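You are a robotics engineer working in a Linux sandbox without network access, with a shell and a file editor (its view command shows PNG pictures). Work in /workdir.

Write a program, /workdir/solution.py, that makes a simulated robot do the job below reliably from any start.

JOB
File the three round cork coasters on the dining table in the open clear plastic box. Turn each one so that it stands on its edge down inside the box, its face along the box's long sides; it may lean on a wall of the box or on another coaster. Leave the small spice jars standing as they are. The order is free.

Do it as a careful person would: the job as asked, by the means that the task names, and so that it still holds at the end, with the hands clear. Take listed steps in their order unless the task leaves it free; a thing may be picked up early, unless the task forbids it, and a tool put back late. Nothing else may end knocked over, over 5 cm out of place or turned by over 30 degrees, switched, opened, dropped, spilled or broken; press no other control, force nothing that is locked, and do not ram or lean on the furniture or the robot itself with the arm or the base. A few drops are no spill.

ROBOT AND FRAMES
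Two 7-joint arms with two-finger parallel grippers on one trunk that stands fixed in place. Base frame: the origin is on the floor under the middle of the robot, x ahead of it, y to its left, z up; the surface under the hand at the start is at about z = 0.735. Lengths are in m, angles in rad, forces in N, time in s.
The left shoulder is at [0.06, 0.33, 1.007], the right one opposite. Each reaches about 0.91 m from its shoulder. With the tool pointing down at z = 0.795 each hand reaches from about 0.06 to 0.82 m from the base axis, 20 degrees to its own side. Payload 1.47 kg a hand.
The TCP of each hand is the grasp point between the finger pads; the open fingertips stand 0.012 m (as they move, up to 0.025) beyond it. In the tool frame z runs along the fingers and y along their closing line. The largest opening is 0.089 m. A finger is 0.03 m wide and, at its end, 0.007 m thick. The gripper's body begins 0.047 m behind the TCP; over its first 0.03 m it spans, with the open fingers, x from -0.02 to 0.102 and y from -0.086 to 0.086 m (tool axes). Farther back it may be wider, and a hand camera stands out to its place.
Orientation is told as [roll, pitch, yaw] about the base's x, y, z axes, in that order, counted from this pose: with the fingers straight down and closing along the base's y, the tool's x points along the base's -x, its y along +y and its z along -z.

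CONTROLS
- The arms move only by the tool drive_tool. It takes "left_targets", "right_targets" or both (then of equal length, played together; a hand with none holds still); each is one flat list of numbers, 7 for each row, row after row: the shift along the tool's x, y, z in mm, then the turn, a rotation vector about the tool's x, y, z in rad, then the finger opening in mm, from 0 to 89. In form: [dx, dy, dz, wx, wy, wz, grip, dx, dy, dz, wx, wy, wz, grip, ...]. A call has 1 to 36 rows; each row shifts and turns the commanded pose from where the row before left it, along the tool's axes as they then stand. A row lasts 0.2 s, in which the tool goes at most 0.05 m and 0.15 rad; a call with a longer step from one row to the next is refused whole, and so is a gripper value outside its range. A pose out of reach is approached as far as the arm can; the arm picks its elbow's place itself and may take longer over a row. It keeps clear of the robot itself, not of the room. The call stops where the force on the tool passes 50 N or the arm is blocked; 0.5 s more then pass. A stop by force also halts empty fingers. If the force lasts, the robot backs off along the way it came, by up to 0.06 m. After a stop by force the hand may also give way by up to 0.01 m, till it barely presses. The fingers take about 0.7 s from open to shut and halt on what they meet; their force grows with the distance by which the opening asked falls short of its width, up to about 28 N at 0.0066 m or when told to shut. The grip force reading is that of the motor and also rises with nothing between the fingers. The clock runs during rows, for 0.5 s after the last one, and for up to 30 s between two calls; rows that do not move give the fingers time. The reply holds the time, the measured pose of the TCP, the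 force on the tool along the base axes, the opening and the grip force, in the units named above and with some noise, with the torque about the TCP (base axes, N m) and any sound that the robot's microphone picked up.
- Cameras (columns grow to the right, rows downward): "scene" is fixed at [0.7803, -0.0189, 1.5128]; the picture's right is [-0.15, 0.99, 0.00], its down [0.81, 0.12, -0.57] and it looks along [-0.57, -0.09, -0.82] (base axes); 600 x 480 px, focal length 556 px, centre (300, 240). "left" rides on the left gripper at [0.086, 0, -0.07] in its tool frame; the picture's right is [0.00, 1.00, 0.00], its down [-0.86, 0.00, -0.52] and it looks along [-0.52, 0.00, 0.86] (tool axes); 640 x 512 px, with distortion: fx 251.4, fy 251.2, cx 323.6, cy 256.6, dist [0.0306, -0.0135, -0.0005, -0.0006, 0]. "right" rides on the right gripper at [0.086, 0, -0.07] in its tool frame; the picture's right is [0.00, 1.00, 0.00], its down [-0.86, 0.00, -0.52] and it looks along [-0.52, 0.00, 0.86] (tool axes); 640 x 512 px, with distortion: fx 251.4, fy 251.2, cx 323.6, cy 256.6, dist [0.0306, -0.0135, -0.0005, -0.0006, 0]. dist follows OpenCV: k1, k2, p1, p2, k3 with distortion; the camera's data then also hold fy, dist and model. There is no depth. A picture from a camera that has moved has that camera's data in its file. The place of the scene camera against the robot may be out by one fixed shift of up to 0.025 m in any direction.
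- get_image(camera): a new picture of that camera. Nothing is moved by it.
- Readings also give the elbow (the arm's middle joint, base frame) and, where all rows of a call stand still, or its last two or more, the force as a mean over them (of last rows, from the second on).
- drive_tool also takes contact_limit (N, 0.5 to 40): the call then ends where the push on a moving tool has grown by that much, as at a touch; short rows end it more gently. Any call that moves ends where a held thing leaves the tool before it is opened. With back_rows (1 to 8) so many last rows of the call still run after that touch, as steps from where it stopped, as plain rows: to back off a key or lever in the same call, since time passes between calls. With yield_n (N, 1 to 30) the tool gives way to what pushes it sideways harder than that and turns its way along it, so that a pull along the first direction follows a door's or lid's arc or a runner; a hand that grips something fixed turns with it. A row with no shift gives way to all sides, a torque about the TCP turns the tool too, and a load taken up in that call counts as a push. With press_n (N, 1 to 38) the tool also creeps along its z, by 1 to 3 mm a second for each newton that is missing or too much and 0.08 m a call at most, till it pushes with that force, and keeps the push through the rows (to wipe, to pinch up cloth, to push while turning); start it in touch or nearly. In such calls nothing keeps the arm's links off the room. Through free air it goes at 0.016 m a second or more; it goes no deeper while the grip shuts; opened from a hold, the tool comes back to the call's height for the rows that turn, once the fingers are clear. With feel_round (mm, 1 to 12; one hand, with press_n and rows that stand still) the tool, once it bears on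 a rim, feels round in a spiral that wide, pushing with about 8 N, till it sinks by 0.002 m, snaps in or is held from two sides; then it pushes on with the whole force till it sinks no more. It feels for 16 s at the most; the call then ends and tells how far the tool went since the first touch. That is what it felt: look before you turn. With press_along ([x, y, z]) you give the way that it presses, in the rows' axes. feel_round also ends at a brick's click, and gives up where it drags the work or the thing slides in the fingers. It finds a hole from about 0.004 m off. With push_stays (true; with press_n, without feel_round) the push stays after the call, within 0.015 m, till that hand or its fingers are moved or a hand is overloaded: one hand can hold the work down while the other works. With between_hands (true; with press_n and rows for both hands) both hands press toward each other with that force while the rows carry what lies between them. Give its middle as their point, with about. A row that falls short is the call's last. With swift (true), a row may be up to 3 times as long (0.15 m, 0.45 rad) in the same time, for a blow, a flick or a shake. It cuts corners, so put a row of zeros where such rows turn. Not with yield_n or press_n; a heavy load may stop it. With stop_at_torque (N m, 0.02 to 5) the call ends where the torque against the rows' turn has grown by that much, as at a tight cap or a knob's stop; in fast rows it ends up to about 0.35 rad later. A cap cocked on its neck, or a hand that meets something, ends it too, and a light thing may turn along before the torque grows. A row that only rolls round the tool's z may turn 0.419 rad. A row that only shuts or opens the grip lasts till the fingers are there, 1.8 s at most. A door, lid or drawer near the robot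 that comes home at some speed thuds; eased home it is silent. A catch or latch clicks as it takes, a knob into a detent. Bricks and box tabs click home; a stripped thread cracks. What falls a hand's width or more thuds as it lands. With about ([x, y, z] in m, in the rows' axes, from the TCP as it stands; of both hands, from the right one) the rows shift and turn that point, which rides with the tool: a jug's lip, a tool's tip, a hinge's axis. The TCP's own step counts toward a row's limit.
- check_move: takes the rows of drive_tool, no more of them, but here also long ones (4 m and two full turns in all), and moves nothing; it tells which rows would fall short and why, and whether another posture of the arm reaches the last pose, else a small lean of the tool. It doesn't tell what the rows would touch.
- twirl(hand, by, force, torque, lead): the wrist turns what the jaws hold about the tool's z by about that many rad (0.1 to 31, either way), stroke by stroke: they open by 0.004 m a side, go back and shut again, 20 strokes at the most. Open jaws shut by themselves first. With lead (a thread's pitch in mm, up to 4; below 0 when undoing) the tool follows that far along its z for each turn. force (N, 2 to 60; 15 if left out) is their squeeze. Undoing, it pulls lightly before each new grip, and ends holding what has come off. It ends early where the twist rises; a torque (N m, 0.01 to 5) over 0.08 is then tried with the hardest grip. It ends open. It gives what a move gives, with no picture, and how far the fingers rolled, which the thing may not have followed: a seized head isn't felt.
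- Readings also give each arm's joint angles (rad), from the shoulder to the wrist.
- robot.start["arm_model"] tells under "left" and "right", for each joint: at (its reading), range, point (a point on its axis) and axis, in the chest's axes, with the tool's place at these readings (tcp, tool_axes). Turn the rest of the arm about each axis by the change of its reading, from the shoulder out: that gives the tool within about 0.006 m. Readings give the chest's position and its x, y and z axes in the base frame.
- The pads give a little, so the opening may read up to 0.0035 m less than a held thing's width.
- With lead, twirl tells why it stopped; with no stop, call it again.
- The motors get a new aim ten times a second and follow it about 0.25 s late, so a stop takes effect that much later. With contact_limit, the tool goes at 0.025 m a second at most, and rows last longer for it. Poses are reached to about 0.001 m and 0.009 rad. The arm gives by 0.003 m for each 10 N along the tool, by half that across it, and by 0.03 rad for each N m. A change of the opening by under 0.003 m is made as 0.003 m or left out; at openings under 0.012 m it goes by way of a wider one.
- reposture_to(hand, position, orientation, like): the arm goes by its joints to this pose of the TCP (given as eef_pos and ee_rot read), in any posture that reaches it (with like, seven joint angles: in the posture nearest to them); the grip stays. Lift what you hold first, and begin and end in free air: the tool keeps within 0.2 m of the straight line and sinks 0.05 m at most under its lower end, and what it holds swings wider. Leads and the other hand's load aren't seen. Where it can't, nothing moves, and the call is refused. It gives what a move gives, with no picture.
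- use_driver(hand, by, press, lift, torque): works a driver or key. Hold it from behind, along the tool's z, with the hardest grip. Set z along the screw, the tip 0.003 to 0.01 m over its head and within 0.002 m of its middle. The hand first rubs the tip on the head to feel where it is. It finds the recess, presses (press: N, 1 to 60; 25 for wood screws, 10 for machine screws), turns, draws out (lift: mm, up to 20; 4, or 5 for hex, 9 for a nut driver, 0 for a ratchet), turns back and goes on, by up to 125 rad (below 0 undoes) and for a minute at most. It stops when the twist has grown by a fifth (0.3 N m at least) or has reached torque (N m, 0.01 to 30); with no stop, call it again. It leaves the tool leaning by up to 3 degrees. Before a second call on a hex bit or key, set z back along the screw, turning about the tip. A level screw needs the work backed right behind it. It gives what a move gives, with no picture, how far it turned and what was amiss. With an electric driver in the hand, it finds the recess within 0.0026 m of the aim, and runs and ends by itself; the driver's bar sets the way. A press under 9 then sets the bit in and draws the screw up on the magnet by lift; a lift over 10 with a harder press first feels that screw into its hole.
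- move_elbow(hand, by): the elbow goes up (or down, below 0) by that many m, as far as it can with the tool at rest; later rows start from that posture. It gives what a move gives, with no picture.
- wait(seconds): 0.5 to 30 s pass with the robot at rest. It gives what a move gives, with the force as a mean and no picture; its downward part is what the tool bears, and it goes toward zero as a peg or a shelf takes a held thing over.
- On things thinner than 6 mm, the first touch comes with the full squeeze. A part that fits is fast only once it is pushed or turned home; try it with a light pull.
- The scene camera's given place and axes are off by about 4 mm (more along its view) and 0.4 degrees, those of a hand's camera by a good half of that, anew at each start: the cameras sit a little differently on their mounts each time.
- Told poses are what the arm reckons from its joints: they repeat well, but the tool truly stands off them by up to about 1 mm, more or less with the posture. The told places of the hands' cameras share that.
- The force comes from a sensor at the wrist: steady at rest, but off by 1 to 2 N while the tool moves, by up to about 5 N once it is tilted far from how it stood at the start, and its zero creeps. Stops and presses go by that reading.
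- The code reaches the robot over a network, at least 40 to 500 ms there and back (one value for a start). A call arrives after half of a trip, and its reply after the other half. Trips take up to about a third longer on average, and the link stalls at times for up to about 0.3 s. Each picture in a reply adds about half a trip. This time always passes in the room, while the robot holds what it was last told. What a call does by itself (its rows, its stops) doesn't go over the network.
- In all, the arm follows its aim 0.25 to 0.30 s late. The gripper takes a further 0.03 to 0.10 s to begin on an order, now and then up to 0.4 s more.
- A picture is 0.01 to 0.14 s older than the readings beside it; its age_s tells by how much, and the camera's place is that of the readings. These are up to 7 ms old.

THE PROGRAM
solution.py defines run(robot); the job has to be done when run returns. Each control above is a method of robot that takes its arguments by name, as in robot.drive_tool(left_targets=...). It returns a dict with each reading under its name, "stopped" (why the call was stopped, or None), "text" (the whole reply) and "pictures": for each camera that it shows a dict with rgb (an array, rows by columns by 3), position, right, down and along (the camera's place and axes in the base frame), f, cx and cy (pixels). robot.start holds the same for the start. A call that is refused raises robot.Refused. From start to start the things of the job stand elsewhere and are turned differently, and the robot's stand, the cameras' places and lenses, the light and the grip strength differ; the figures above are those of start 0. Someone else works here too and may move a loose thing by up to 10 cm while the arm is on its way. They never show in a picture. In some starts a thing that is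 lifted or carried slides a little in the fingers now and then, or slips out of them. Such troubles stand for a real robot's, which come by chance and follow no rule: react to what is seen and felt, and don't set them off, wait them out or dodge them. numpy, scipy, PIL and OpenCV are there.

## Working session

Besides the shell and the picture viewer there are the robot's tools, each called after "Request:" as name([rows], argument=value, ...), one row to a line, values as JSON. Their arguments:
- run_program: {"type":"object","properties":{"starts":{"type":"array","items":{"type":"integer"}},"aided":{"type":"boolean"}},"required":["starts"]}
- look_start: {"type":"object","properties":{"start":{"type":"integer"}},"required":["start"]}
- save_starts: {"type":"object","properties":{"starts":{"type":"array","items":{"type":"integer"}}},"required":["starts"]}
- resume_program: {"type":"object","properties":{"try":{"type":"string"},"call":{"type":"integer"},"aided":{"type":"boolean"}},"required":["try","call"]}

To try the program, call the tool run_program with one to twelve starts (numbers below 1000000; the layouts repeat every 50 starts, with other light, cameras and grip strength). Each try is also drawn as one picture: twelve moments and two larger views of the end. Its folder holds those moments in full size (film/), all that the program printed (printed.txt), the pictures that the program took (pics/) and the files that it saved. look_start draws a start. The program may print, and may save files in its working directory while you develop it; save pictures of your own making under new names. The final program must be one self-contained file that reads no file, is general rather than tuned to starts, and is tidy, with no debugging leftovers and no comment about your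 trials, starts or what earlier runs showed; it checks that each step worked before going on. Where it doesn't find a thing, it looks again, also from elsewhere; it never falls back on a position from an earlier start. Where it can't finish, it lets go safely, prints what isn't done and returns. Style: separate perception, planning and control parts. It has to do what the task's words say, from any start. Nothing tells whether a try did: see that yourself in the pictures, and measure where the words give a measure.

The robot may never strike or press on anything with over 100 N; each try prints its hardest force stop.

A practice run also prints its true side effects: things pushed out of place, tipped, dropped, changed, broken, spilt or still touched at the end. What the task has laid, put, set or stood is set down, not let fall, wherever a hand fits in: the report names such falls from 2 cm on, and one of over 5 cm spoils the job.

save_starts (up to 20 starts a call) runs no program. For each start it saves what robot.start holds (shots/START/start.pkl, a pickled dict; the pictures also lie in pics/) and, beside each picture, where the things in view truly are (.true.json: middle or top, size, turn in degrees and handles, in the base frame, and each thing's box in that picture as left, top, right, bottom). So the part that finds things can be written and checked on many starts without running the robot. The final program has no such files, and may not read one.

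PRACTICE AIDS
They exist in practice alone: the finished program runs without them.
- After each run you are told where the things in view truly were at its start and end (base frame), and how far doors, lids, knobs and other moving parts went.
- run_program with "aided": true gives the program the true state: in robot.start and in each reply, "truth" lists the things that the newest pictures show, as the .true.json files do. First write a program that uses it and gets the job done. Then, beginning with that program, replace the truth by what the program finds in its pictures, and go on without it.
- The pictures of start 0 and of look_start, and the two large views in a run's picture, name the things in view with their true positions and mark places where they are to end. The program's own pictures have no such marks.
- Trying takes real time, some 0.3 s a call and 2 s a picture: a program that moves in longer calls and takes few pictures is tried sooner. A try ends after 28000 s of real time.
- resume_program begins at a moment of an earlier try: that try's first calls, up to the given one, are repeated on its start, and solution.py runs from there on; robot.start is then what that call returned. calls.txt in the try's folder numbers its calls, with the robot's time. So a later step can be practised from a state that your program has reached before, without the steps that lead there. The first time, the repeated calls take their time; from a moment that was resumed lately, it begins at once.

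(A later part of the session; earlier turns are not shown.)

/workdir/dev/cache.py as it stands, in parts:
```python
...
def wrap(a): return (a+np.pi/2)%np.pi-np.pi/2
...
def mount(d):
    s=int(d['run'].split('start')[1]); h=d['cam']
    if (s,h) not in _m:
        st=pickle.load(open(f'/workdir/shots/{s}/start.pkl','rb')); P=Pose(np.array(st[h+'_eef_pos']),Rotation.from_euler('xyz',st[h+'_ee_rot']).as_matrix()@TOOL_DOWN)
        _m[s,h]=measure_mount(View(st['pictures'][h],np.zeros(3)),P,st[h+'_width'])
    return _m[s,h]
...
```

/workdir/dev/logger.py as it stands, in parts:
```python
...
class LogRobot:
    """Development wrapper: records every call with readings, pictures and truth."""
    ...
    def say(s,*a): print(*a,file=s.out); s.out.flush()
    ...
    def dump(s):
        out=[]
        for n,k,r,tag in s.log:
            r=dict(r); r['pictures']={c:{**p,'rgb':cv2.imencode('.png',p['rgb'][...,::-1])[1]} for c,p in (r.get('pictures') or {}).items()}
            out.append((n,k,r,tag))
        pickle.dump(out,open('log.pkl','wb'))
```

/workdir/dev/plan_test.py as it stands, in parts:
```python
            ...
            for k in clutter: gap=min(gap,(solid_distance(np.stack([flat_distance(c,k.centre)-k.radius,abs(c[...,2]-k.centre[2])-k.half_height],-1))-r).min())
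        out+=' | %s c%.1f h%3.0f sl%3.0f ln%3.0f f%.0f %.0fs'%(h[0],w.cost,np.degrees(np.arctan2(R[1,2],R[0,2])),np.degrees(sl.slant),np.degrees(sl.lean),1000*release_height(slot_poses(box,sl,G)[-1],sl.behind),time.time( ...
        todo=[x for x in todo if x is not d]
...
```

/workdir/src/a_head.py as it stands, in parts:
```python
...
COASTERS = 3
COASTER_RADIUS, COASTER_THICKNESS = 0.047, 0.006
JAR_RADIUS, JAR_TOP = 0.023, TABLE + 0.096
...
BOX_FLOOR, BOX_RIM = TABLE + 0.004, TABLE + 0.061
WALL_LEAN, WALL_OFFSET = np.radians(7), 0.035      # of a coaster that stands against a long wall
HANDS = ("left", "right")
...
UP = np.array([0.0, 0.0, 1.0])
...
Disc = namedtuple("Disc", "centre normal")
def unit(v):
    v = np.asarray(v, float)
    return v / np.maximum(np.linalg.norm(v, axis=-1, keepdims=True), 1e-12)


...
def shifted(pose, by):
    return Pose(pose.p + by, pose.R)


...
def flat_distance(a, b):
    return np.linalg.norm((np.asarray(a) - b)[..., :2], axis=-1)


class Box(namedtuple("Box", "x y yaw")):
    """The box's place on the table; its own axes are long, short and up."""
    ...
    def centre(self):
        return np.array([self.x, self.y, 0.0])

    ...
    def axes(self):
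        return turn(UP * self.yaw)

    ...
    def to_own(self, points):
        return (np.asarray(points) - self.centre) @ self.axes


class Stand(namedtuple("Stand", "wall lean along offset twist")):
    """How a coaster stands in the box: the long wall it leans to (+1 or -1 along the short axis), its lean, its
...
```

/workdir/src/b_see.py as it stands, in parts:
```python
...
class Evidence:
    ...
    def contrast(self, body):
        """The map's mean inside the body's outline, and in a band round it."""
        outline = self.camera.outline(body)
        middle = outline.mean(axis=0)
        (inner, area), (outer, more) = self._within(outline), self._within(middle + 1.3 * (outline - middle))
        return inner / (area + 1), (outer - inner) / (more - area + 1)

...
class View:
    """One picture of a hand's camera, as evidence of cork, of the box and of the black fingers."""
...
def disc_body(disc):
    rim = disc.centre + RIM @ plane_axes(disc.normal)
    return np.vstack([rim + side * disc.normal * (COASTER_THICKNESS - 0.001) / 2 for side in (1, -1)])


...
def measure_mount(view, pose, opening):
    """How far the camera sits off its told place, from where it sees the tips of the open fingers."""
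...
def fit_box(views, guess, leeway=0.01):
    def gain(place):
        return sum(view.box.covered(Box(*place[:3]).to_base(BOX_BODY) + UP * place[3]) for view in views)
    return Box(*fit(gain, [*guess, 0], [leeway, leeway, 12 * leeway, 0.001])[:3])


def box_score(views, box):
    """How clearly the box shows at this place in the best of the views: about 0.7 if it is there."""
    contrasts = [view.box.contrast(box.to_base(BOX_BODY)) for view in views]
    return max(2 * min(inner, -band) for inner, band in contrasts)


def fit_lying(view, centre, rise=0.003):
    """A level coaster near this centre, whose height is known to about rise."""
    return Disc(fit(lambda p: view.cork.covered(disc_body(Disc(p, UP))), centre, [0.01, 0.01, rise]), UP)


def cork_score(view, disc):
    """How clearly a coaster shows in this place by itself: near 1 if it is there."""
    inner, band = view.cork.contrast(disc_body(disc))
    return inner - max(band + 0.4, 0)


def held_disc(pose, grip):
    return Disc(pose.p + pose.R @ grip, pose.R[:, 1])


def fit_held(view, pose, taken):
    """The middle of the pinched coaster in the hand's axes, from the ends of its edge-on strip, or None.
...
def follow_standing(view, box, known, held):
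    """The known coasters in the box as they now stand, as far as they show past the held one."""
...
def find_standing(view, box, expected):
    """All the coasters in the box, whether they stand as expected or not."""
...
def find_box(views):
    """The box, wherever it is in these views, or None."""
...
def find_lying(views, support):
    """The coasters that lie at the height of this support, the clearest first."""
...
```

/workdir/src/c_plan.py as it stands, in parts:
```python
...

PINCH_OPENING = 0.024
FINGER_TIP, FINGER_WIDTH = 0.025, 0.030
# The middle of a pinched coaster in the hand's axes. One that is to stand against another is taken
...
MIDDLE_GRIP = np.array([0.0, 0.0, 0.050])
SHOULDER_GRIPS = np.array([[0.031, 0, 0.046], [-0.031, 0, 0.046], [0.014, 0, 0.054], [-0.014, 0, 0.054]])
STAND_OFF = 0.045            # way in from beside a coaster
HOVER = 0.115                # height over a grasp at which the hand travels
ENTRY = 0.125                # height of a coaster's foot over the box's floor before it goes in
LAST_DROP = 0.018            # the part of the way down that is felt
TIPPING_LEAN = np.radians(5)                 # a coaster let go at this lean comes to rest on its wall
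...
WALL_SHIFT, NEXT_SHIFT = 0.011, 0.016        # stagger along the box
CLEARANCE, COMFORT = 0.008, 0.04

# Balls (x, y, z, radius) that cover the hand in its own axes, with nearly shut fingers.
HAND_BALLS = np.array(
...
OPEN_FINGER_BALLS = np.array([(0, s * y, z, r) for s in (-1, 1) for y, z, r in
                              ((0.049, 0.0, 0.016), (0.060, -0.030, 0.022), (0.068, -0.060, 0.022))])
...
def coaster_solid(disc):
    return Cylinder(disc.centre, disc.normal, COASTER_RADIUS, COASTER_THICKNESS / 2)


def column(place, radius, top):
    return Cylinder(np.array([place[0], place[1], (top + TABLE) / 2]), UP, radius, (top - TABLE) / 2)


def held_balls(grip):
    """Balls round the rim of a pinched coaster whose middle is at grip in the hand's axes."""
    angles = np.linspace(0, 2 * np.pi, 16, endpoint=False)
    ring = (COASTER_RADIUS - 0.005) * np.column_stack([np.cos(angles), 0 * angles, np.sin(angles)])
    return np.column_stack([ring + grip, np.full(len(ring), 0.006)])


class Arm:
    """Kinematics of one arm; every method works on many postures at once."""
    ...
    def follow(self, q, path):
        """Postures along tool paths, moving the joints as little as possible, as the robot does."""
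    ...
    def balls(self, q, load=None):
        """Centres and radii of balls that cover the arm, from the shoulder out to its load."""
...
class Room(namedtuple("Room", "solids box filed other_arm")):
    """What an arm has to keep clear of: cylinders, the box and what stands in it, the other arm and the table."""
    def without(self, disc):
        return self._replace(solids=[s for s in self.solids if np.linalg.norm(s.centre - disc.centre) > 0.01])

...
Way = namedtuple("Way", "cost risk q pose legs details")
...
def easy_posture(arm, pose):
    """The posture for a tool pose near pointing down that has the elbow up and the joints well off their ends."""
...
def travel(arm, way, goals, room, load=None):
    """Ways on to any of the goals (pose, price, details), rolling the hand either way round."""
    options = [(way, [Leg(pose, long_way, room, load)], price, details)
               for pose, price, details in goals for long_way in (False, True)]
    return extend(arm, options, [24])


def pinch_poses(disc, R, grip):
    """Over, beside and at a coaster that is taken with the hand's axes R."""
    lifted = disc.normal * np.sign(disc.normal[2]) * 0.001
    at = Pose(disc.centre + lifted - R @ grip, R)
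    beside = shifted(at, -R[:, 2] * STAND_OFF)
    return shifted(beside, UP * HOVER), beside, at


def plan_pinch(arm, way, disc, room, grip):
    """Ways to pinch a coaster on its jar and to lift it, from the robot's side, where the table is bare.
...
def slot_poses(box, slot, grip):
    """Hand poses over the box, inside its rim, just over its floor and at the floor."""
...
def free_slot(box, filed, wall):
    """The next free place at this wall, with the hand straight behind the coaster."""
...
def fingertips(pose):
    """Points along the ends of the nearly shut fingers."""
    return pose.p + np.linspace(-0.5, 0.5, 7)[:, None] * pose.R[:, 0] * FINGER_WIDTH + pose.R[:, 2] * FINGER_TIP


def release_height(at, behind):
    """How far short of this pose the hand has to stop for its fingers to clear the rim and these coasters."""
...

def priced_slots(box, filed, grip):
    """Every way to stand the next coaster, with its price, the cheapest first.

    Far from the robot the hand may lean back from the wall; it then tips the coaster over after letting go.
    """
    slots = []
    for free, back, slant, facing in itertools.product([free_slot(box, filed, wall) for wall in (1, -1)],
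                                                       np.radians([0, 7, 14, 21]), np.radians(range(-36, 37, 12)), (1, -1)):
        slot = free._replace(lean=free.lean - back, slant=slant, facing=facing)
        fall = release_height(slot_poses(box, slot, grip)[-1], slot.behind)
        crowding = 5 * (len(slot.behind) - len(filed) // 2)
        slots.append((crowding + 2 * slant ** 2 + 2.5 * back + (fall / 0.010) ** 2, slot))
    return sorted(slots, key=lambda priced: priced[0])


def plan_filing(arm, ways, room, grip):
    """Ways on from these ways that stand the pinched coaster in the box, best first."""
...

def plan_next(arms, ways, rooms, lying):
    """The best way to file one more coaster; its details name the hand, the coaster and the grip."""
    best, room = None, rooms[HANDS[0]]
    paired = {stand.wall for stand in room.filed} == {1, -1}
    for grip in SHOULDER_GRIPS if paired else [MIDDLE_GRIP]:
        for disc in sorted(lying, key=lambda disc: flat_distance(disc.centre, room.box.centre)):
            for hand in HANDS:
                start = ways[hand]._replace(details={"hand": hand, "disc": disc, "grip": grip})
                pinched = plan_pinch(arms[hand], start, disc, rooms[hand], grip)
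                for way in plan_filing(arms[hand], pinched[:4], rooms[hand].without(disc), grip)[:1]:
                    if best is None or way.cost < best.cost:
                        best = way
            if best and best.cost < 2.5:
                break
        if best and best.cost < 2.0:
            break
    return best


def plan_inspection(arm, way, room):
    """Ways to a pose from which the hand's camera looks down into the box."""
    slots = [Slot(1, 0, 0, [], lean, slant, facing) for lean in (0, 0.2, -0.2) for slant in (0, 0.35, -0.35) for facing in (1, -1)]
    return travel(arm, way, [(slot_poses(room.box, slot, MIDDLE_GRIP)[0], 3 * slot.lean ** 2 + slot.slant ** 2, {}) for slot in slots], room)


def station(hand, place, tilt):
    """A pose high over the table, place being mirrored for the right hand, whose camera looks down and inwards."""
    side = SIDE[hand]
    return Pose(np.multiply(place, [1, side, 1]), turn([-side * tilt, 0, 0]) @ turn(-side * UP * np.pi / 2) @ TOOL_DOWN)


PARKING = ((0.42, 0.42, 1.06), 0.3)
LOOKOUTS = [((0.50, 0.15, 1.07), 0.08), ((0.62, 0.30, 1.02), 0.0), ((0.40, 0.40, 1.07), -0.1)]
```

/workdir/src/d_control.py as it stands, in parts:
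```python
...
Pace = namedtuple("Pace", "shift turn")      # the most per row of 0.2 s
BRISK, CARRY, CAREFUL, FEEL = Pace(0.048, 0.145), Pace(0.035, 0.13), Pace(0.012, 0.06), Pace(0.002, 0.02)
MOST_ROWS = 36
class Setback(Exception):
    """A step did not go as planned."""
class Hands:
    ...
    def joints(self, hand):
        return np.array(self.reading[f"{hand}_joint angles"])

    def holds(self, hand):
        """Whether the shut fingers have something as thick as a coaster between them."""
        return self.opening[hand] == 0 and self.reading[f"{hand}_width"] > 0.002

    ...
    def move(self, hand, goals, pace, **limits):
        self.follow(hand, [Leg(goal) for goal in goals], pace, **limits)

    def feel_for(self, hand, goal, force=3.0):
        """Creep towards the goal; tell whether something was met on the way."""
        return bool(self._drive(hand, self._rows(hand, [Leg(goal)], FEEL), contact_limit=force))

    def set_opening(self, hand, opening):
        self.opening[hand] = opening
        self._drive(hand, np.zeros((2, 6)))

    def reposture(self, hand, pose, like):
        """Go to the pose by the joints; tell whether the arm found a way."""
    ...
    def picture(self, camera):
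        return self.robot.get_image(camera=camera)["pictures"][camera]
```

```bash
cd /workdir; cat > src/e_job.py <<'E'
# ======================================================================================
# The job: look, pinch, file, check
# ======================================================================================

MOST_SETBACKS = 8
UPRIGHT = np.radians(20)     # the most that a filed coaster may lean


def same_way_round(box, before):
    """The box looks alike from both ends: give it the yaw that is nearest to its earlier one."""
    return box if before is None else box._replace(yaw=before.yaw + (box.yaw - before.yaw + np.pi / 2) % np.pi - np.pi / 2)


class Job:
    def __init__(self, robot):
        self.hands = Hands(robot)
        self.arms = {hand: Arm(robot.start, hand) for hand in HANDS}
        self.mounts = {hand: measure_mount(View(robot.start["pictures"][hand], np.zeros(3)), self.hands.pose(hand),
                                           robot.start[f"{hand}_width"]) for hand in HANDS}
        self.box, self.jars = None, []
        self.lying, self.filed = [], []          # coasters on jars and in the box
        self.holder, self.grip = None, None      # the hand that has a coaster, and where it has it

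    def run(self):
        for _ in range(MOST_SETBACKS):
            try:
                self.survey()
                while self.holder or self.lying:
                    if not self.holder:
                        self.pinch_next()
                    self.file_held()
                break
            except Setback as setback:
                print(f"Setback: {setback}.")
                self.withdraw()
        upright = sum(stand.lean < UPRIGHT for stand in self.filed)
        print("All coasters stand in the box." if upright == COASTERS else
              f"Not done: only {upright} of {COASTERS} coasters stand upright in the box.")

    # ---- what is known

    def look(self, hand):
        return View(self.hands.picture(hand), self.mounts[hand])

    def here(self, hand):
        return Way(0, 0, self.hands.joints(hand), self.hands.pose(hand), [], {})

    def room(self, hand):
        other = HANDS[1 - HANDS.index(hand)]
        centres, radii = self.arms[other].balls(self.hands.joints(other)[None], OPEN_FINGER_BALLS)
        solids = [coaster_solid(disc) for disc in self.lying] + [column(jar, JAR_RADIUS, JAR_TOP) for jar in self.jars]
        solids += [TRUNK, column(self.arms[other].shoulder, 0.08, 1.08)]
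        return Room(solids, self.box, self.filed, (centres[0], radii))

    def survey(self):
        """Find the box and every coaster, looking from further places while something is missing."""
        views = []
        for lookout in LOOKOUTS:
            for hand in HANDS:
                self.go_to(hand, station(hand, *lookout))
                views.append(self.look(hand))
                self.park(hand)
            self.lying, box = find_lying(views, JAR_TOP), find_box(views)
            self.jars += [disc.centre for disc in self.lying if all(flat_distance(disc.centre, jar) > 0.01 for jar in self.jars)]
            if box is None:
                continue
            self.box = same_way_round(box, self.box)
            if len(self.lying) + bool(self.holder) < COASTERS and not self.holder:
                self.inspect_box()
            if len(self.lying) + len(self.filed) + bool(self.holder) >= COASTERS:
                return
        if box is None:
            raise Setback("the box is not to be seen")

    def track_box(self, views):
        """Locate the box in the newest of these close views, with the help of the others if it has not moved."""
        box = fit_box(views[-1:], self.box)
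        if box_score(views[-1:], box) < 0.3 or flat_distance(box.centre, self.box.centre) > 0.012:
            box = find_box(views[-1:])
            if box is None:
                raise Setback("the box is not where it was")
        elif flat_distance(box.centre, self.box.centre) < 0.005:
            box = fit_box(views, box)
        self.box = same_way_round(box, self.box)

    def check_box(self, hand, expected):
        view = self.look(hand)
        self.track_box([view])
        self.filed = find_standing(view, self.box, expected)

    def inspect_box(self):
        options = [(way, hand) for hand in HANDS for way in plan_inspection(self.arms[hand], self.here(hand), self.room(hand))]
        if not options:
            raise Setback("no hand can get over the box")
        way, hand = min(options, key=lambda option: option[0].cost)
        self.hands.follow(hand, way.legs, BRISK)
        self.check_box(hand, self.filed)
        self.park(hand)

    def check_hold(self):
        if not self.hands.holds(self.holder):
            self.holder = None
            raise Setback("the coaster is not in the fingers")

    def look_past_held(self, hand, views, taken):
        """Take one more view of the held coaster, the box and what stands in it."""
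        views.append(self.look(hand))
        pose = self.hands.pose(hand)
        self.check_hold()
        grip = fit_held(views[-1], pose, taken)
        self.grip = self.grip if grip is None else grip
        self.track_box(views)
        self.filed = follow_standing(views[-1], self.box, self.filed, held_disc(pose, self.grip))

    # ---- moving about

    def go_to(self, hand, pose):
        arm = self.arms[hand]
        if self.hands.reposture(hand, pose, easy_posture(arm, pose)):
            return
        ways = travel(arm, self.here(hand), [(pose, 0, {})], self.room(hand))
        if not ways:
            raise Setback(f"the {hand} hand finds no free way")
        self.hands.follow(hand, ways[0].legs, CARRY)

    def park(self, hand):
        self.go_to(hand, station(hand, *PARKING))

    def withdraw(self):
        """Bring both hands up and out of the way, whatever they were at."""
        for hand in HANDS:
            try:
                pose = self.hands.pose(hand)
                if pose.p[2] < TRAVEL_HEIGHT:
                    if hand != self.holder:
                        self.hands.set_opening(hand, max(self.hands.opening[hand], RELEASE_OPENING))
                        pose = shifted(pose, -pose.R[:, 2] * STAND_OFF)
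                    self.hands.move(hand, [pose, shifted(pose, UP * (TRAVEL_HEIGHT - pose.p[2]))], CAREFUL)
                self.park(hand)
            except Setback as setback:
                print(f"Setback: {setback}.")
        if self.holder and not self.hands.holds(self.holder):
            self.holder = None

    # ---- the steps for one coaster

    def pinch_next(self):
        way = plan_next(self.arms, {hand: self.here(hand) for hand in HANDS}, {hand: self.room(hand) for hand in HANDS}, self.lying)
        if way is None:
            raise Setback("no hand can bring a coaster to the box")
        hand, planned, grip, R = (way.details[key] for key in ("hand", "disc", "grip", "pinch"))
        self.hands.set_opening(hand, PINCH_OPENING)
        self.hands.follow(hand, way.legs[:-5], BRISK)

        view = self.look(hand)
        disc = fit_lying(view, planned.centre)
        if cork_score(view, disc) < 0.6 or np.linalg.norm(disc.centre - planned.centre) > 0.015:
            raise Setback("the coaster is not where it was")
        disc = Disc(np.append(disc.centre[:2], planned.centre[2]), UP)
        _, beside, at = pinch_poses(disc, R, grip)
        self.hands.move(hand, [beside], CARRY)
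        if self.look(hand).cork.contrast(disc_body(disc))[0] < 0.2:
            raise Setback("the coaster is not before the fingers")
        self.hands.move(hand, [at], CAREFUL, contact_limit=5)
        self.hands.set_opening(hand, 0)
        self.holder, self.grip = hand, grip
        self.check_hold()
        self.lying = [other for other in self.lying if other is not planned]
        self.hands.move(hand, [shifted(at, UP * HOVER)], CARRY)
        self.check_hold()

    def carry_to_box(self, hand, taken):
        """Bring the held coaster over its slot, anew if the box or the coaster turns out to have moved."""
        for _ in range(4):
            ways = plan_filing(self.arms[hand], [self.here(hand)], self.room(hand), self.grip)
            if not ways:
                raise Setback("the coaster cannot be brought over the box")
            slot, views = ways[0].details["slot"], []
            self.hands.follow(hand, ways[0].legs[:1], CARRY)
            self.look_past_held(hand, views, taken)
            over, pose = slot_poses(self.box, slot, self.grip)[0], self.hands.pose(hand)
            if np.linalg.norm(over.p - pose.p) < 0.012 and np.linalg.norm(over.R - pose.R) < 0.2:
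                return slot, views
        raise Setback("the hand does not come to rest over the box")

    def file_held(self):
        hand, taken = self.holder, self.grip
        slot, views = self.carry_to_box(hand, taken)
        over, inside, _, _ = slot_poses(self.box, slot, self.grip)
        self.hands.move(hand, [shifted(over, (inside.p - over.p) * 0.65)], CAREFUL)
        self.look_past_held(hand, views, taken)

        free = free_slot(self.box, self.filed, slot.wall)
        slot = slot._replace(lane=free.lane, behind=free.behind)
        over, inside, low, at = slot_poses(self.box, slot, self.grip)
        self.hands.move(hand, [inside, low], CAREFUL, contact_limit=5)
        self.check_hold()
        short = release_height(at, slot.behind)
        self.hands.feel_for(hand, shifted(at, unit(low.p - at.p) * (short if short else -0.005)))
        self.let_go(hand, slot)

        self.hands.move(hand, [shifted(over, -slot.wall * self.box.axes[:, 1] * 0.015)], CARRY)
        count = len(self.filed)
        offset = slot.lane + (BOX_RIM - BOX_FLOOR) * np.tan(WALL_LEAN)
        self.check_box(hand, [Stand(slot.wall, WALL_LEAN, slot.along, offset, 0)] + self.filed)
        self.park(hand)
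        if len(self.filed) <= count:
            raise Setback("the coaster does not show in the box")

    def let_go(self, hand, slot):
        """Open and draw back; a coaster that is held leaning away from its wall is first tipped towards it."""
        tipping = slot.lean < TIPPING_LEAN
        self.hands.set_opening(hand, TIPPING_OPENING if tipping else RELEASE_OPENING)
        self.holder, pose = None, self.hands.pose(hand)
        if tipping:
            pose = tipping_pose(self.box, slot, pose)
            self.hands.move(hand, [pose], NUDGE)
        self.hands.move(hand, [shifted(pose, UP * 0.04 if tipping else -pose.R[:, 2] * 0.035)], CAREFUL)


def run(robot):
    Job(robot).run()
E
cat dev/exp_place.py dev/e.py
```

```text
def show(r,box,label):
    out=[]
    for t in r.get('truth') or []:
        if t['name']=='food box' and 'centre' in t: box=Box(*t['centre'][:2],np.radians(t['yaw']))
    for t in r.get('truth') or []:
        if t['name']=='cork coaster' and t['centre'][2]<.83:
            o=box.to_own(t['centre']); out.append((round(o[1]*1000),round(o[0]*1000),round(o[2]*1000),abs(90-t['tilt'])))
    print(label,r.get('clock'),sorted(out),np.round(box,3))
    return box
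def place(robot,H,h,box,slot,along=0,opening=.011,waits=(1,1,1,2,2,3,5,5,10,20)):
    grip=np.array([0,0,.050])
    over,inside,low,at=[shifted(p,box.axes[:,0]*along) for p in slot_poses(box,slot,grip)]
    H.move(h,[over],CARRY); H.move(h,[inside,low],CAREFUL); show(H.reading,box,'low')
    met=H.feel_for(h,shifted(at,unit(at.p-low.p)*.006)); show(H.reading,box,'met %s'%(H.pose(h).p-at.p).round(4))
    H.set_opening(h,opening); show(H.reading,box,'open')
    H.move(h,[shifted(H.pose(h),-at.R[:,2]*.035)],CAREFUL); show(H.reading,box,'out'); H.move(h,[over],CARRY); show(H.reading,box,'over')
    for w in waits: box=show(robot.wait(seconds=w),box,'wait')
    H.picture(h)
def run(robot):
    h='left'; H=Hands(robot); H.opening={'left':0,'right':.024}; H.picture(h)
    box=show(robot.wait(seconds=1),Box(.513,-.037,-1.082),'w'); grip=np.array([-.001,0,.050]); wall=box.axes[:,1]
    for lane,deg,slant,goal in ((.028,0,0,5.3),(.028,-7,0,5.3),(.028,-14,0,5.3),(.026,-7,-.2,5.3),(.028,-7,0,4),(.028,-7,0,3),(.028,-7,0,7),(.028,-7,0,8.5)):
        th=np.radians(deg)
        over,inside,low,at=slot_poses(box,Slot(1,.011,lane,th,slant,1),grip)
        H.move(h,[inside,low],CAREFUL)
        H.feel_for(h,shifted(at,unit(at.p-low.p)*.006)); box=show(H.reading,box,'%s met %s'%((lane,deg,slant,goal),(H.pose(h).p-at.p).round(4)))
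        H.set_opening(h,.020); show(H.reading,box,'   open')
        P=H.pose(h); tips=P.p+np.linspace(-1,1,7)[:,None]*P.R[:,0]*.015+P.R[:,2]*.025; hh=tips[:,2].min()-BOX_FLOOR
        push=hh*(np.tan(np.radians(goal))-np.tan(th))+.007
        P=shifted(P,wall*push); H.move(h,[P],Pace(.004,.1)); show(H.reading,box,'   pushed %.3f'%push)
        H.move(h,[shifted(P,UP*.035)],CAREFUL); box=show(robot.wait(seconds=3),box,'   wait')
        t=min((t for t in robot.wait(seconds=.5)['truth'] if t['name']=='cork coaster'),key=lambda t:np.linalg.norm(t['centre']-P.p)); o=box.to_own(t['centre']); l=np.radians(abs(90-t['tilt']))
        if l>.4: return
        over,inside,low,at=slot_poses(box,Slot(1,o[0],o[1]-.047*np.sin(l),l,0,1),UP*.05)
        H.move(h,[shifted(at,-at.R[:,2]*.035),at],CAREFUL)
        H.set_opening(h,0); H.move(h,[inside],CAREFUL)
        P=H.pose(h); t=min((t for t in H.reading['truth'] if t['name']=='cork coaster'),key=lambda t:np.linalg.norm(t['centre']-P.p))
        grip=P.R.T@(t['centre']-P.p); grip[1]=0
```

```bash
cd /workdir; python - <<'E'
s=open('src/c_plan.py').read()
s=s.replace("PINCH_OPENING = 0.024\n","PINCH_OPENING, RELEASE_OPENING, TIPPING_OPENING = 0.024, 0.013, 0.020\n")
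s=s.replace("ENTRY = 0.125 ","TRAVEL_HEIGHT = JAR_TOP + HOVER\nENTRY = 0.125 ")
s=s.replace('''def held_balls(''','''TRUNK = column([-0.03, 0], 0.04, 1.6)


def held_balls(''')
s=s.replace('''def priced_slots(''','''def tipping_pose(box, slot, pose):
    """Where the opened hand has to go from this pose for its trailing finger to tip the coaster to its wall."""
    height = fingertips(pose)[:, 2].min() - BOX_FLOOR
    play = (TIPPING_OPENING - COASTER_THICKNESS) / 2
    return shifted(pose, slot.wall * box.axes[:, 1] * (height * (np.tan(TIPPING_LEAN) - np.tan(slot.lean)) + play))


def priced_slots(''')
open('src/c_plan.py','w').write(s)
s=open('src/d_control.py').read()
s=s.replace("BRISK, CARRY, CAREFUL, FEEL = Pace(0.048, 0.145), Pace(0.035, 0.13), Pace(0.012, 0.06), Pace(0.002, 0.02)","BRISK, CARRY, CAREFUL = Pace(0.048, 0.145), Pace(0.035, 0.13), Pace(0.012, 0.06)\nNUDGE, FEEL = Pace(0.004, 0.02), Pace(0.002, 0.02)")
open('src/d_control.py','w').write(s.rstrip()+"\n\n\n")
E
cat > dev/wrap.py <<'E'


def run(robot):
    r=LogRobot(robot); job=Job(r); r.job=job
    def true(name): return [t for t in getattr(r,'true',[]) if t['name']==name and 'centre' in t]
    def hook(name,after):
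        f=getattr(job,name)
        def g(*a,**k):
            out=f(*a,**k); after(*a); return out
        setattr(job,name,g)
    def boxerr():
        b=true('food box')
        if not b: return ''
        b=Box(*b[0]['centre'][:2],np.radians(b[0]['yaw'])); e=same_way_round(job.box,b)
        return 'box err %.0f %.0f %.1f'%(*b.to_own(e.centre)[:2]*1000,np.degrees(e.yaw-b.yaw))
    hook('survey',lambda: r.say('# survey',boxerr(),[d.centre.round(3) for d in job.lying],job.mounts))
    hook('look_past_held',lambda *a: r.say('# held',(job.grip*1000).round(),boxerr(),np.round(job.filed,3).tolist()))
    hook('let_go',lambda h,s: (r.say('# slot',s[:3],np.degrees(s[4:6])),r.notes.append('%s(%.0f,%.0f)l%.0f'%(h[0],job.grip[0]*1000,job.grip[2]*1000,np.degrees(s.lean)))))
    hook('check_box',lambda *a: r.say('# check',boxerr(),np.round(job.filed,3).tolist()))
    r.notes=[]
    try:
        exec(INJECT)
        job.run(); r.wait(seconds=15); r.get_image(camera='scene')
        print(*r.notes,'seen',[round(np.degrees(s.lean)) for s in job.filed],'t',r.last['clock'])
    finally: r.dump()
E
cat > dev/build.sh <<'E'
#!/bin/bash
cd /workdir
if [ "$1" = final ]; then cat src/a_head.py src/b_see.py src/c_plan.py src/d_control.py src/e_job.py > solution.py
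else (cat src/a_head.py src/b_see.py src/c_plan.py src/d_control.py src/e_job.py dev/logger.py; echo "INJECT='''"; [ -n "$1" ] && cat "$1"; echo "'''"; cat dev/wrap.py) > solution.py; fi
python -m pyflakes solution.py 2>/dev/null; python -c "import ast;ast.parse(open('/workdir/solution.py').read())"; wc -l solution.py
E
chmod +x dev/build.sh; dev/build.sh
```

```text
1140 solution.py
```

Request:
run_program(starts=[1,15], aided=true)

```text
start 1: the program ran to its end; ended at 189 s after 80 calls; force stops 0; side effects: none; picture: runs/015_start1/film.png
truly, at the start (base frame, m): cork coaster middle [0.37, 0.0, 0.834], turned 90.0 degrees; food box top [0.68, 0.119, 0.739], turned 164.0 degrees; cork coaster middle [0.45, 0.18, 0.834], turned 90.0 degrees; cork coaster middle [0.45, -0.2, 0.834], turned 90.0 degrees; spice jar middle [0.45, 0.18, 0.781], turned 90.0 degrees; spice jar middle [0.45, -0.2, 0.781], turned 90.0 degrees; spice jar middle [0.37, 0.0, 0.781], turned 90.0 degrees; food box middle [0.68, 0.119, 0.765], turned 164.0 degrees; autumn mug middle [0.588, -0.489, 0.788], turned -130.0 degrees; round trivet middle [0.772, -0.139, 0.739], turned 90.0 degrees
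truly, at the end (base frame, m): cork coaster middle [0.668, 0.111, 0.773], turned -117.0 degrees; food box top [0.681, 0.119, 0.739], turned 164.0 degrees; cork coaster middle [0.698, 0.15, 0.785], turned 156.0 degrees; cork coaster middle [0.656, 0.122, 0.774], turned 22.0 degrees; plastic box lid middle [0.625, -0.625, 0.988], turned 130.0 degrees; lid middle [0.45, -0.2, 0.823], turned 90.0 degrees; lid middle [0.45, 0.18, 0.823], turned 90.0 degrees; autumn mug middle [0.588, -0.489, 0.788], turned -130.0 degrees; spice jar middle [0.45, -0.2, 0.781], turned 90.0 degrees; spice jar middle [0.45, 0.18, 0.781], turned 90.0 degrees; steel roasting pan middle [0.71, -0.725, 0.937], turned 130.0 degrees
Setback: the coaster does not show in the box.
Not done: only 1 of 3 coasters stand upright in the box.
l(-1,48)l7 l(-1,50)l7 r(33,45)l-9 seen [3, 48, 47] t 189.1

start 15: the program ran to its end; ended at 166 s after 69 calls; force stops 0; side effects: none; picture: runs/015_start15/film.png
truly, at the start (base frame, m): cork coaster middle [0.42, 0.0, 0.834], turned 90.0 degrees; food box top [0.769, 0.091, 0.739], turned -172.0 degrees; cork coaster middle [0.5, 0.18, 0.834], turned 90.0 degrees; cork coaster middle [0.5, -0.2, 0.834], turned 90.0 degrees; spice jar middle [0.5, 0.18, 0.781], turned 90.0 degrees; spice jar middle [0.5, -0.2, 0.781], turned 90.0 degrees; spice jar middle [0.42, 0.0, 0.781], turned 90.0 degrees; food box middle [0.769, 0.091, 0.765], turned -172.0 degrees
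truly, at the end (base frame, m): cork coaster middle [0.765, 0.059, 0.786], turned -161.0 degrees; food box top [0.771, 0.093, 0.739], turned -171.0 degrees; cork coaster middle [0.773, 0.128, 0.785], turned -178.0 degrees; cork coaster middle [0.755, 0.118, 0.785], turned -1.0 degrees; lid middle [0.5, -0.2, 0.823], turned 90.0 degrees; lid middle [0.5, 0.18, 0.823], turned 90.0 degrees; autumn mug middle [0.638, -0.489, 0.788], turned -130.0 degrees; spice jar middle [0.5, -0.2, 0.781], turned 90.0 degrees; spice jar middle [0.5, 0.18, 0.781], turned 90.0 degrees; oilcloth clip middle [0.282, -0.58, 0.723], turned 90.0 degrees
All coasters stand in the box.
l(-0,49)l7 l(-0,49)l7 r(14,53)l-2 seen [7, 8, 7] t 165.8
```

```bash
cd /workdir; grep -n '^#' runs/015_start1/trace.txt | cut -c1-260; sed -n '/^5[5-9] /,/^72 /p' runs/015_start1/trace.txt | cut -c1-250 | sed 's/\[-\?[0-9.]*, -\?[0-9.]*, -\?[0-9.]*, -\?[0-9.]*, -\?[0-9.]*, -\?[0-9.]*, -\?[0-9.]*\]//' | head -50; cat dev/hist.py; python dev/hist.py runs/015_start1 | tail -20
```

```text
9:# survey  [array([ 0.451, -0.201,  0.834]), array([0.449, 0.18 , 0.834]), array([ 0.369, -0.001,  0.834])] {'left': array([0.00114523, 0.00243407, 0.00332599]), 'right': array([ 0.0018667 ,  0.00025878, -0.00108291])}
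24:# held [-1.  0. 49.] box err -0 -0 0.4 []
28:# held [-1.  0. 48.] box err -0 -0 0.4 []
33:# slot (-1, -0.011, np.float64(0.028001280028534435)) [7. 0.]
37:# check box err -0 -0 0.6 [[-1.0, 0.124, -0.008, 0.035, -0.011]]
53:# held [-1.  0. 50.] box err 0 0 0.1 [[-1.0, 0.113, -0.008, 0.036, -0.013]]
57:# held [-1.  0. 50.] box err 1 0 -0.3 [[-1.0, 0.114, -0.008, 0.036, -0.004]]
62:# slot (1, 0.011, np.float64(0.028001280028534435)) [7. 0.]
66:# check box err 0 0 0.4 [[1.0, 0.128, 0.011, 0.035, 0.002], [-1.0, 0.112, -0.008, 0.036, -0.014]]
82:# held [33.  0. 45.] box err -1 1 0.0 [[1.0, 0.141, 0.009, 0.036, 0.002], [-1.0, 0.128, -0.009, 0.035, 0.01]]
86:# held [33.  0. 45.] box err -1 1 0.5 [[1.0, 0.136, 0.01, 0.035, -0.002], [-1.0, 0.123, -0.009, 0.035, -0.0]]
92:# slot (-1, np.float64(0.016), np.float64(0.021216461468175275)) [-9. 12.]
96:# check box err -1 -1 -0.6 [[-1.0, 0.049, -0.008, 0.034, 0.006], [-1.0, 0.667, 0.016, -0.003, 0.006]]
111:# check box err 0 -1 0.6 [[-1.0, 0.05, -0.008, 0.035, -0.021], [-1.0, 0.829, 0.007, 0.014, 0.219], [1.0, 0.821, 0.024, 0.033, -0.035]]
113:# survey  [] {'left': array([0.00114523, 0.00243407, 0.00332599]), 'right': array([ 0.0018667 ,  0.00025878, -0.00108291])}
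55 drive_tool run/file_held/carry_to_box/follow right t 130.9  [0.6048, 0.0834, 0.9475]  F [-0.2, -0.2, -1.0] w 0.0059 
56 drive_tool run/file_held/carry_to_box/follow right t 133.2  [0.6233, 0.1247, 0.947]  F [-0.1, -0.1, -0.7] w 0.0059 
57 get_image carry_to_box/g/look_past_held/look/picture right
      true [('cork', [0.662, 0.09, 0.785], -153.0, 82), ('cork', [0.664, 0.12, 0.909], -5.0, 99), ('cork', [0.698, 0.15, 0.785], 149.0, 98), ('food', [0.681, 0.12, 0.765], 164.0, 0)]
# held [33.  0. 45.] box err -1 1 0.0 [[1.0, 0.141, 0.009, 0.036, 0.002], [-1.0, 0.128, -0.009, 0.035, 0.01]]
58 drive_tool run/file_held/move/follow right t 136.0  [0.6254, 0.1337, 0.8913]  F [0.0, 0.1, -0.5] w 0.0059 
59 get_image file_held/g/look_past_held/look/picture right
      true [('cork', [0.662, 0.09, 0.785], -153.0, 82), ('cork', [0.666, 0.129, 0.854], -5.0, 99), ('cork', [0.698, 0.15, 0.785], 149.0, 98), ('food', [0.681, 0.12, 0.765], 164.0, 0)]
# held [33.  0. 45.] box err -1 1 0.5 [[1.0, 0.136, 0.01, 0.035, -0.002], [-1.0, 0.123, -0.009, 0.035, -0.0]]
60 drive_tool run/file_held/move/follow right t 139.2  [0.6281, 0.1387, 0.8397]  F [0.0, -0.1, -0.3] w 0.0059 
61 drive_tool run/run/file_held/feel_for right t 141.3  [0.627, 0.1409, 0.8263]  F [0.1, 0.0, -0.4] w 0.0059 
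62 drive_tool file_held/g/let_go/set_opening right t 142.7  [0.6271, 0.1408, 0.8265]  F [0.0, -0.3, -0.6] w 0.02 
63 drive_tool g/let_go/move/follow right t 145.2  [0.6336, 0.1625, 0.8263]  F [0.1, -0.3, -0.5] w 0.02 
64 drive_tool g/let_go/move/follow right t 147.4  [0.633, 0.1612, 0.8666]  F [0.0, 0.1, -0.5] w 0.02 
# slot (-1, np.float64(0.016), np.float64(0.021216461468175275)) [-9. 12.]
65 drive_tool run/file_held/move/follow right t 149.1  [0.6196, 0.1083, 0.9448]  F [-0.1, 0.2, -0.8] w 0.02 
66 get_image file_held/g/check_box/look/picture right
      true [('cork', [0.656, 0.122, 0.774], 22.0, 135), ('cork', [0.667, 0.11, 0.773], -116.0, 46), ('cork', [0.698, 0.15, 0.785], 156.0, 94), ('food', [0.681, 0.119, 0.765], 164.0, 0)]
# check box err -1 -1 -0.6 [[-1.0, 0.049, -0.008, 0.034, 0.006], [-1.0, 0.667, 0.016, -0.003, 0.006]]
67 reposture_to run/file_held/park/go_to/reposture right t 152.0  [0.4198, -0.4205, 1.0605]  F [0.1, -0.5, 0.3] w 0.02 
68 reposture_to run/withdraw/park/go_to/reposture left t 153.0  [0.4198, 0.42, 1.0602]  F [0.2, 0.0, 0.2] w 0.0128 
69 reposture_to run/withdraw/park/go_to/reposture right t 153.9  [0.4201, -0.4198, 1.06]  F [0.2, -0.3, -0.3] w 0.02 
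70 reposture_to run/g/survey/go_to/reposture left t 156.7  [0.5001, 0.1501, 1.0706]  F [0.1, 0.3, 0.4] w 0.0128 
71 get_image run/g/survey/look/picture left
      true [('cork', [0.656, 0.122, 0.774], 22.0, 134), ('cork', [0.668, 0.111, 0.773], -117.0, 46), ('cork', [0.698, 0.15, 0.785], 156.0, 94), ('food', [0.681, 0.119, 0.765], 164.0, 0)]
72 reposture_to g/survey/park/go_to/reposture left t 159.7  [0.4202, 0.4193, 1.0603]  F [0.2, 0.4, 0.3] w 0.0128 
import pickle,sys,numpy as np
for run in sys.argv[1:]:
    log=pickle.load(open(run+'/log.pkl','rb')); clock=0; prev=None; box=None
    print(run)
    for i,(n,k,r,tag) in enumerate(log):
        clock=r.get('clock',clock); T=r.get('truth') or []
        b=[t for t in T if t['name']=='food box' and 'centre' in t]
        if b: box=b[0]
        a=np.radians(box['yaw']); R=np.array([[np.cos(a),np.sin(a)],[-np.sin(a),np.cos(a)]])
        out=[]
        for t in T:
            if t['name']=='cork coaster' and t['centre'][2]<.83:
                o=R@(np.array(t['centre'][:2])-box['centre'][:2]); out.append((round(o[1]*1000),round(o[0]*1000),round(t['centre'][2]*1000),abs(90-t['tilt'])))
        out.sort()
        if out and out!=prev: print(i,n,clock,out,box['centre'][:2],r.get('stopped') or '')
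        prev=out
runs/015_start1
20 drive_tool 50.5 [(-35, -12, 803, 7)] [0.68, 0.119] 
21 drive_tool 53.6 [(-33, -9, 785, 7)] [0.682, 0.12] stopped in row 12 (left hand): the force on the tool changed by as much as was asked; the commanded pose now lies on the row's line, as far along as the tool got
22 drive_tool 55.0 [(-34, -8, 785, 8)] [0.682, 0.12] 
40 drive_tool 94.5 [(-34, -8, 785, 8), (33, 11, 803, 7)] [0.682, 0.12] 
41 drive_tool 97.5 [(-34, -8, 785, 8), (32, 12, 785, 7)] [0.681, 0.119] stopped in row 11 (left hand): the force on the tool changed by as much as was asked; the commanded pose now lies on the row's line, as far along as the tool got
42 drive_tool 98.8 [(-34, -8, 785, 8), (34, 10, 785, 8)] [0.681, 0.12] 
60 drive_tool 139.2 [(-34, -8, 785, 8), (-10, 16, 803, 9), (34, 10, 785, 8)] [0.681, 0.12] 
61 drive_tool 141.3 [(-34, -8, 785, 8), (-12, 18, 789, 9), (34, 10, 785, 8)] [0.681, 0.12] 
62 drive_tool 142.7 [(-34, -8, 785, 8), (-3, 19, 783, 20), (33, 10, 785, 8)] [0.681, 0.119] 
63 drive_tool 145.2 [(-34, -8, 785, 7), (-12, 12, 785, 4), (33, 10, 785, 8)] [0.681, 0.119] 
64 drive_tool 147.4 [(-35, -9, 785, 4), (4, 25, 774, 44), (16, 11, 775, 42)] [0.681, 0.119] 
65 drive_tool 149.1 [(-35, -9, 785, 4), (4, 25, 774, 45), (13, 11, 774, 44)] [0.681, 0.119] 
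66 get_image 149.1 [(-34, -8, 785, 4), (4, 25, 774, 45), (13, 11, 773, 44)] [0.681, 0.119] 
67 reposture_to 152.0 [(-34, -8, 785, 4), (4, 25, 774, 44), (11, 10, 773, 44)] [0.681, 0.119] 
```

```bash
cd /workdir; python - <<'E'
s=open('src/c_plan.py').read()
a=s.index("def plan_next("); b=s.index("def plan_inspection(")
s=s[:a]+'''def plan_any(arms, ways, rooms, lying):
    """The best way to file one of these coasters; its details name the hand, the coaster and the grip."""
    best, room = None, rooms[HANDS[0]]
    for grip in SHOULDER_GRIPS if len({stand.wall for stand in room.filed}) == 2 else [MIDDLE_GRIP]:
        for disc in sorted(lying, key=lambda disc: flat_distance(disc.centre, room.box.centre)):
            for hand in HANDS:
                start = ways[hand]._replace(details={"hand": hand, "disc": disc, "grip": grip})
                pinched = plan_pinch(arms[hand], start, disc, rooms[hand], grip)
                for way in plan_filing(arms[hand], pinched[:4], rooms[hand].without(disc), grip)[:1]:
                    if best is None or way.cost < best.cost:
                        best = way
            if best and best.cost < GOOD_ENOUGH:
                return best
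    return best


def plan_next(arms, ways, rooms, lying):
    """The way to file the next coaster, keeping back the one that best goes in last, against another."""
    if len(lying) > 1:
        walls = [Stand(wall, WALL_LEAN, wall * WALL_SHIFT, WALL_OFFSET, 0) for wall in (1, -1)]
        last = plan_any(arms, ways, {hand: room._replace(filed=walls) for hand, room in rooms.items()}, lying)
        way = last and plan_any(arms, ways, rooms, [disc for disc in lying if disc is not last.details["disc"]])
        if way:
            return way
    return plan_any(arms, ways, rooms, lying)


'''+s[b:]
s=s.replace("CLEARANCE, COMFORT = 0.008, 0.04\n","CLEARANCE, COMFORT = 0.008, 0.04\nGOOD_ENOUGH = 2.0            # the cost of a way that ends the search for a better one\n")
s=s.replace("slots.append((crowding + 2 * slant ** 2 + 2.5 * back + (fall / 0.010) ** 2, slot))","tipping = back * (20 if slot.behind else 2.5)\n        slots.append((crowding + tipping + 2 * slant ** 2 + (fall / 0.010) ** 2, slot))")
open('src/c_plan.py','w').write(s)
E
sed -i "s/out+=' | %s c%.1f h%3.0f sl%3.0f ln%3.0f f%.0f %.0fs'%(h\[0\],w.cost,np.degrees(np.arctan2(R\[1,2\],R\[0,2\])),/out+='|%s %.1f s%.0f l%.0f f%.0f %.0fs'%(h[0],w.cost,/; s/print(out,G\[0\],'clutter.*/print(out,G[0],'%.2f'%gap,flush=True)/" dev/plan_test.py
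export OMP_NUM_THREADS=1 OPENBLAS_NUM_THREADS=1; (python dev/plan_test.py $(seq 0 19) > dev/p1.txt 2>&1 & python dev/plan_test.py $(seq 20 39) > dev/p2.txt 2>&1; wait); cat dev/p1.txt dev/p2.txt | tail -40 
```

```text
0 [ 0.51 -0.04 -1.08]|r 1.5 s12 l7 f0 2s|r 1.8 s0 l7 f0 2s|l 1.5 s-12 l6 f2 1s 0.031 0.13
1 [0.68 0.12 2.86]|r 1.6 s12 l7 f0 1s|r 3.1 s12 l-14 f0 1s|l 1.5 s12 l6 f2 1s 0.031 0.11
2 [0.52 0.02 2.71]|r 1.4 s0 l7 f0 2s|r 2.0 s0 l7 f0 1s|l 1.5 s12 l6 f2 1s 0.031 0.11
3 [ 0.55  0.21 -1.57]|r 2.1 s24 l0 f0 2s|r 2.8 s24 l-7 f0 2s|l 1.6 s0 l6 f4 1s 0.031 0.11
4 [ 0.51 -0.12 -3.02]|l 1.4 s0 l7 f0 2s|l 2.2 s12 l7 f0 1s|r 1.6 s0 l6 f4 1s 0.031 0.11
5 [ 0.64  0.04 -1.5 ]|r 1.6 s12 l7 f0 2s|r 2.4 s24 l0 f0 1s|l 1.5 s0 l6 f4 1s 0.031 0.13
6 [0.71 0.02 1.22]|l 1.9 s12 l7 f0 1s|r 2.1 s-24 l0 f0 1s|l 1.6 s0 l6 f4 1s 0.031 0.16
7 [ 0.55 -0.27  1.64]|l 2.5 s24 l-7 f0 2s|l 3.4 s24 l-7 f0 2s|r 1.6 s0 l6 f4 1s 0.031 0.13
8 [ 0.57  0.14 -1.19]|r 1.8 s12 l7 f0 2s|r 2.5 s12 l-7 f0 1s|l 1.5 s-12 l6 f2 1s 0.031 1.00
9 [0.66 0.18 1.2 ]|r 1.9 s-24 l7 f0 2s|r 2.8 s-36 l7 f2 1s|l 1.5 s0 l6 f4 1s 0.031 0.11
10 [0.65 0.02 2.39]|l 1.9 s12 l7 f0 1s|r 1.5 s0 l7 f0 1s|l 1.5 s12 l6 f2 1s 0.031 1.00
11 [ 0.59  0.12 -2.27]|r 1.6 s12 l7 f0 2s|r 2.2 s12 l7 f0 1s|l 1.5 s0 l6 f4 1s 0.031 1.00
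12 [ 0.51 -0.03  0.07]|l 1.4 s0 l7 f0 2s|l 2.0 s0 l7 f0 1s|r 1.6 s0 l6 f4 1s 0.031 0.10
13 [0.72 0.16 1.24]|l 2.0 s0 l7 f0 1s|r 2.9 s-36 l-7 f2 1s|l 1.5 s0 l6 f4 1s 0.031 0.14
14 [ 0.63  0.15 -1.41]|r 1.6 s12 l7 f0 2s|r 2.9 s24 l-7 f0 1s|l 1.5 s0 l6 f4 1s 0.031 1.00
15 [ 0.77  0.09 -3.  ]|r 1.9 s24 l7 f0 2s|l 2.1 s12 l7 f0 1s|l 1.5 s12 l6 f2 1s 0.031 1.00
16 [0.62 0.07 2.51]|r 1.5 s0 l7 f0 1s|r 2.7 s0 l-7 f0 1s|l 1.5 s12 l6 f2 1s 0.031 0.11
17 [ 0.51 -0.01  0.14]|l 1.4 s0 l7 f0 2s|l 2.0 s0 l7 f0 1s|r 1.6 s0 l6 f4 1s 0.031 1.00
18 [0.59 0.09 1.22]|r 1.5 s-12 l7 f0 2s|r 2.1 s0 l7 f0 1s|l 1.5 s0 l6 f4 1s 0.031 0.11
19 [ 0.61  0.15 -2.29]|r 1.6 s12 l7 f0 2s|r 2.2 s12 l7 f0 1s|l 1.5 s0 l6 f4 1s 0.031 1.00
20 [0.6  0.14 3.04]|r 1.5 s0 l7 f0 2s|r 2.8 s12 l-7 f0 1s|l 1.5 s12 l6 f2 1s 0.031 1.00
21 [ 0.55  0.09 -1.66]|r 1.5 s12 l7 f0 2s|r 2.0 s12 l7 f0 1s|l 1.5 s0 l6 f4 1s 0.031 0.11
22 [0.71 0.1  1.55]|r 1.8 s-24 l7 f0 2s|r 3.1 s-12 l-14 f0 1s|l 1.6 s0 l6 f4 1s 0.031 0.11
23 [ 0.57 -0.19  1.5 ]|l 1.8 s24 l7 f0 2s|l 2.7 s24 l0 f0 1s|r 1.5 s0 l6 f4 1s 0.031 0.10
24 [ 0.5  -0.1  -2.43]|l 1.4 s-12 l7 f0 2s|l 2.3 s0 l0 f0 2s|r 1.6 s0 l6 f4 1s 0.031 0.11
25 [ 0.69  0.03 -3.12]|r 1.6 s12 l7 f0 1s|r 2.5 s24 l7 f0 1s|l 1.5 s12 l6 f2 1s 0.031 0.11
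26 [ 0.46 -0.02 -1.5 ]|l 1.4 s-12 l7 f0 2s|l 2.3 s0 l0 f0 2s|r 1.5 s12 l6 f2 1s 0.031 0.11
27 [ 0.62  0.17 -1.83]|r 1.8 s12 l7 f0 1s|r 2.1 s24 l7 f0 1s|l 1.5 s0 l6 f4 1s 0.031 1.00
28 [0.53 0.01 1.05]|r 1.4 s-12 l7 f0 2s|r 2.1 s0 l7 f0 1s|l 1.6 s0 l6 f4 1s 0.031 0.11
29 [ 0.6  -0.02 -0.07]|l 1.9 s0 l7 f0 2s|r 1.4 s0 l7 f0 1s|l 1.5 s0 l6 f4 1s 0.031 1.00
30 [0.73 0.15 0.16]|r 1.9 s-24 l7 f0 2s|l 3.1 s-12 l7 f0 1s|l 1.5 s-12 l6 f2 1s 0.031 0.10
31 [ 0.61  0.12 -2.65]|r 1.6 s12 l7 f0 1s|r 2.4 s12 l7 f0 1s|l 1.5 s0 l6 f4 1s 0.031 0.11
32 [0.74 0.14 0.37]|r 2.0 s-24 l7 f0 1s|r 3.3 s-36 l0 f2 1s|l 1.5 s0 l6 f4 1s 0.031 0.11
33 [0.61 0.1  1.97]|r 1.5 s-12 l7 f0 2s|r 2.7 s-12 l-7 f0 1s|l 1.5 s12 l6 f2 1s 0.031 0.11
34 [ 0.72  0.14 -1.66]|r 1.9 s24 l7 f0 2s|l 2.8 s-12 l-7 f0 2s|l 1.6 s0 l6 f4 1s 0.031 0.11
35 [ 0.67  0.03 -1.5 ]|r 1.6 s12 l7 f0 2s|r 2.5 s12 l-7 f0 1s|l 1.6 s0 l6 f4 1s 0.031 1.00
36 [ 0.51 -0.01  2.16]|l 1.5 s12 l7 f0 2s|l 2.0 s0 l7 f0 2s|r 1.5 s-12 l6 f2 1s 0.031 0.10
37 [0.62 0.13 2.51]|r 1.6 s-12 l7 f0 2s|r 2.8 s0 l-14 f0 1s|l 1.5 s12 l6 f2 1s 0.031 1.00
38 [ 0.58  0.09 -0.98]|r 1.5 s12 l7 f0 2s|r 2.6 s0 l-7 f0 1s|l 1.5 s-12 l6 f2 1s 0.031 0.11
39 [ 0.61  0.13 -2.72]|r 1.6 s12 l7 f0 1s|r 2.6 s24 l7 f0 1s|l 1.5 s0 l6 f4 1s 0.031 0.11
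```

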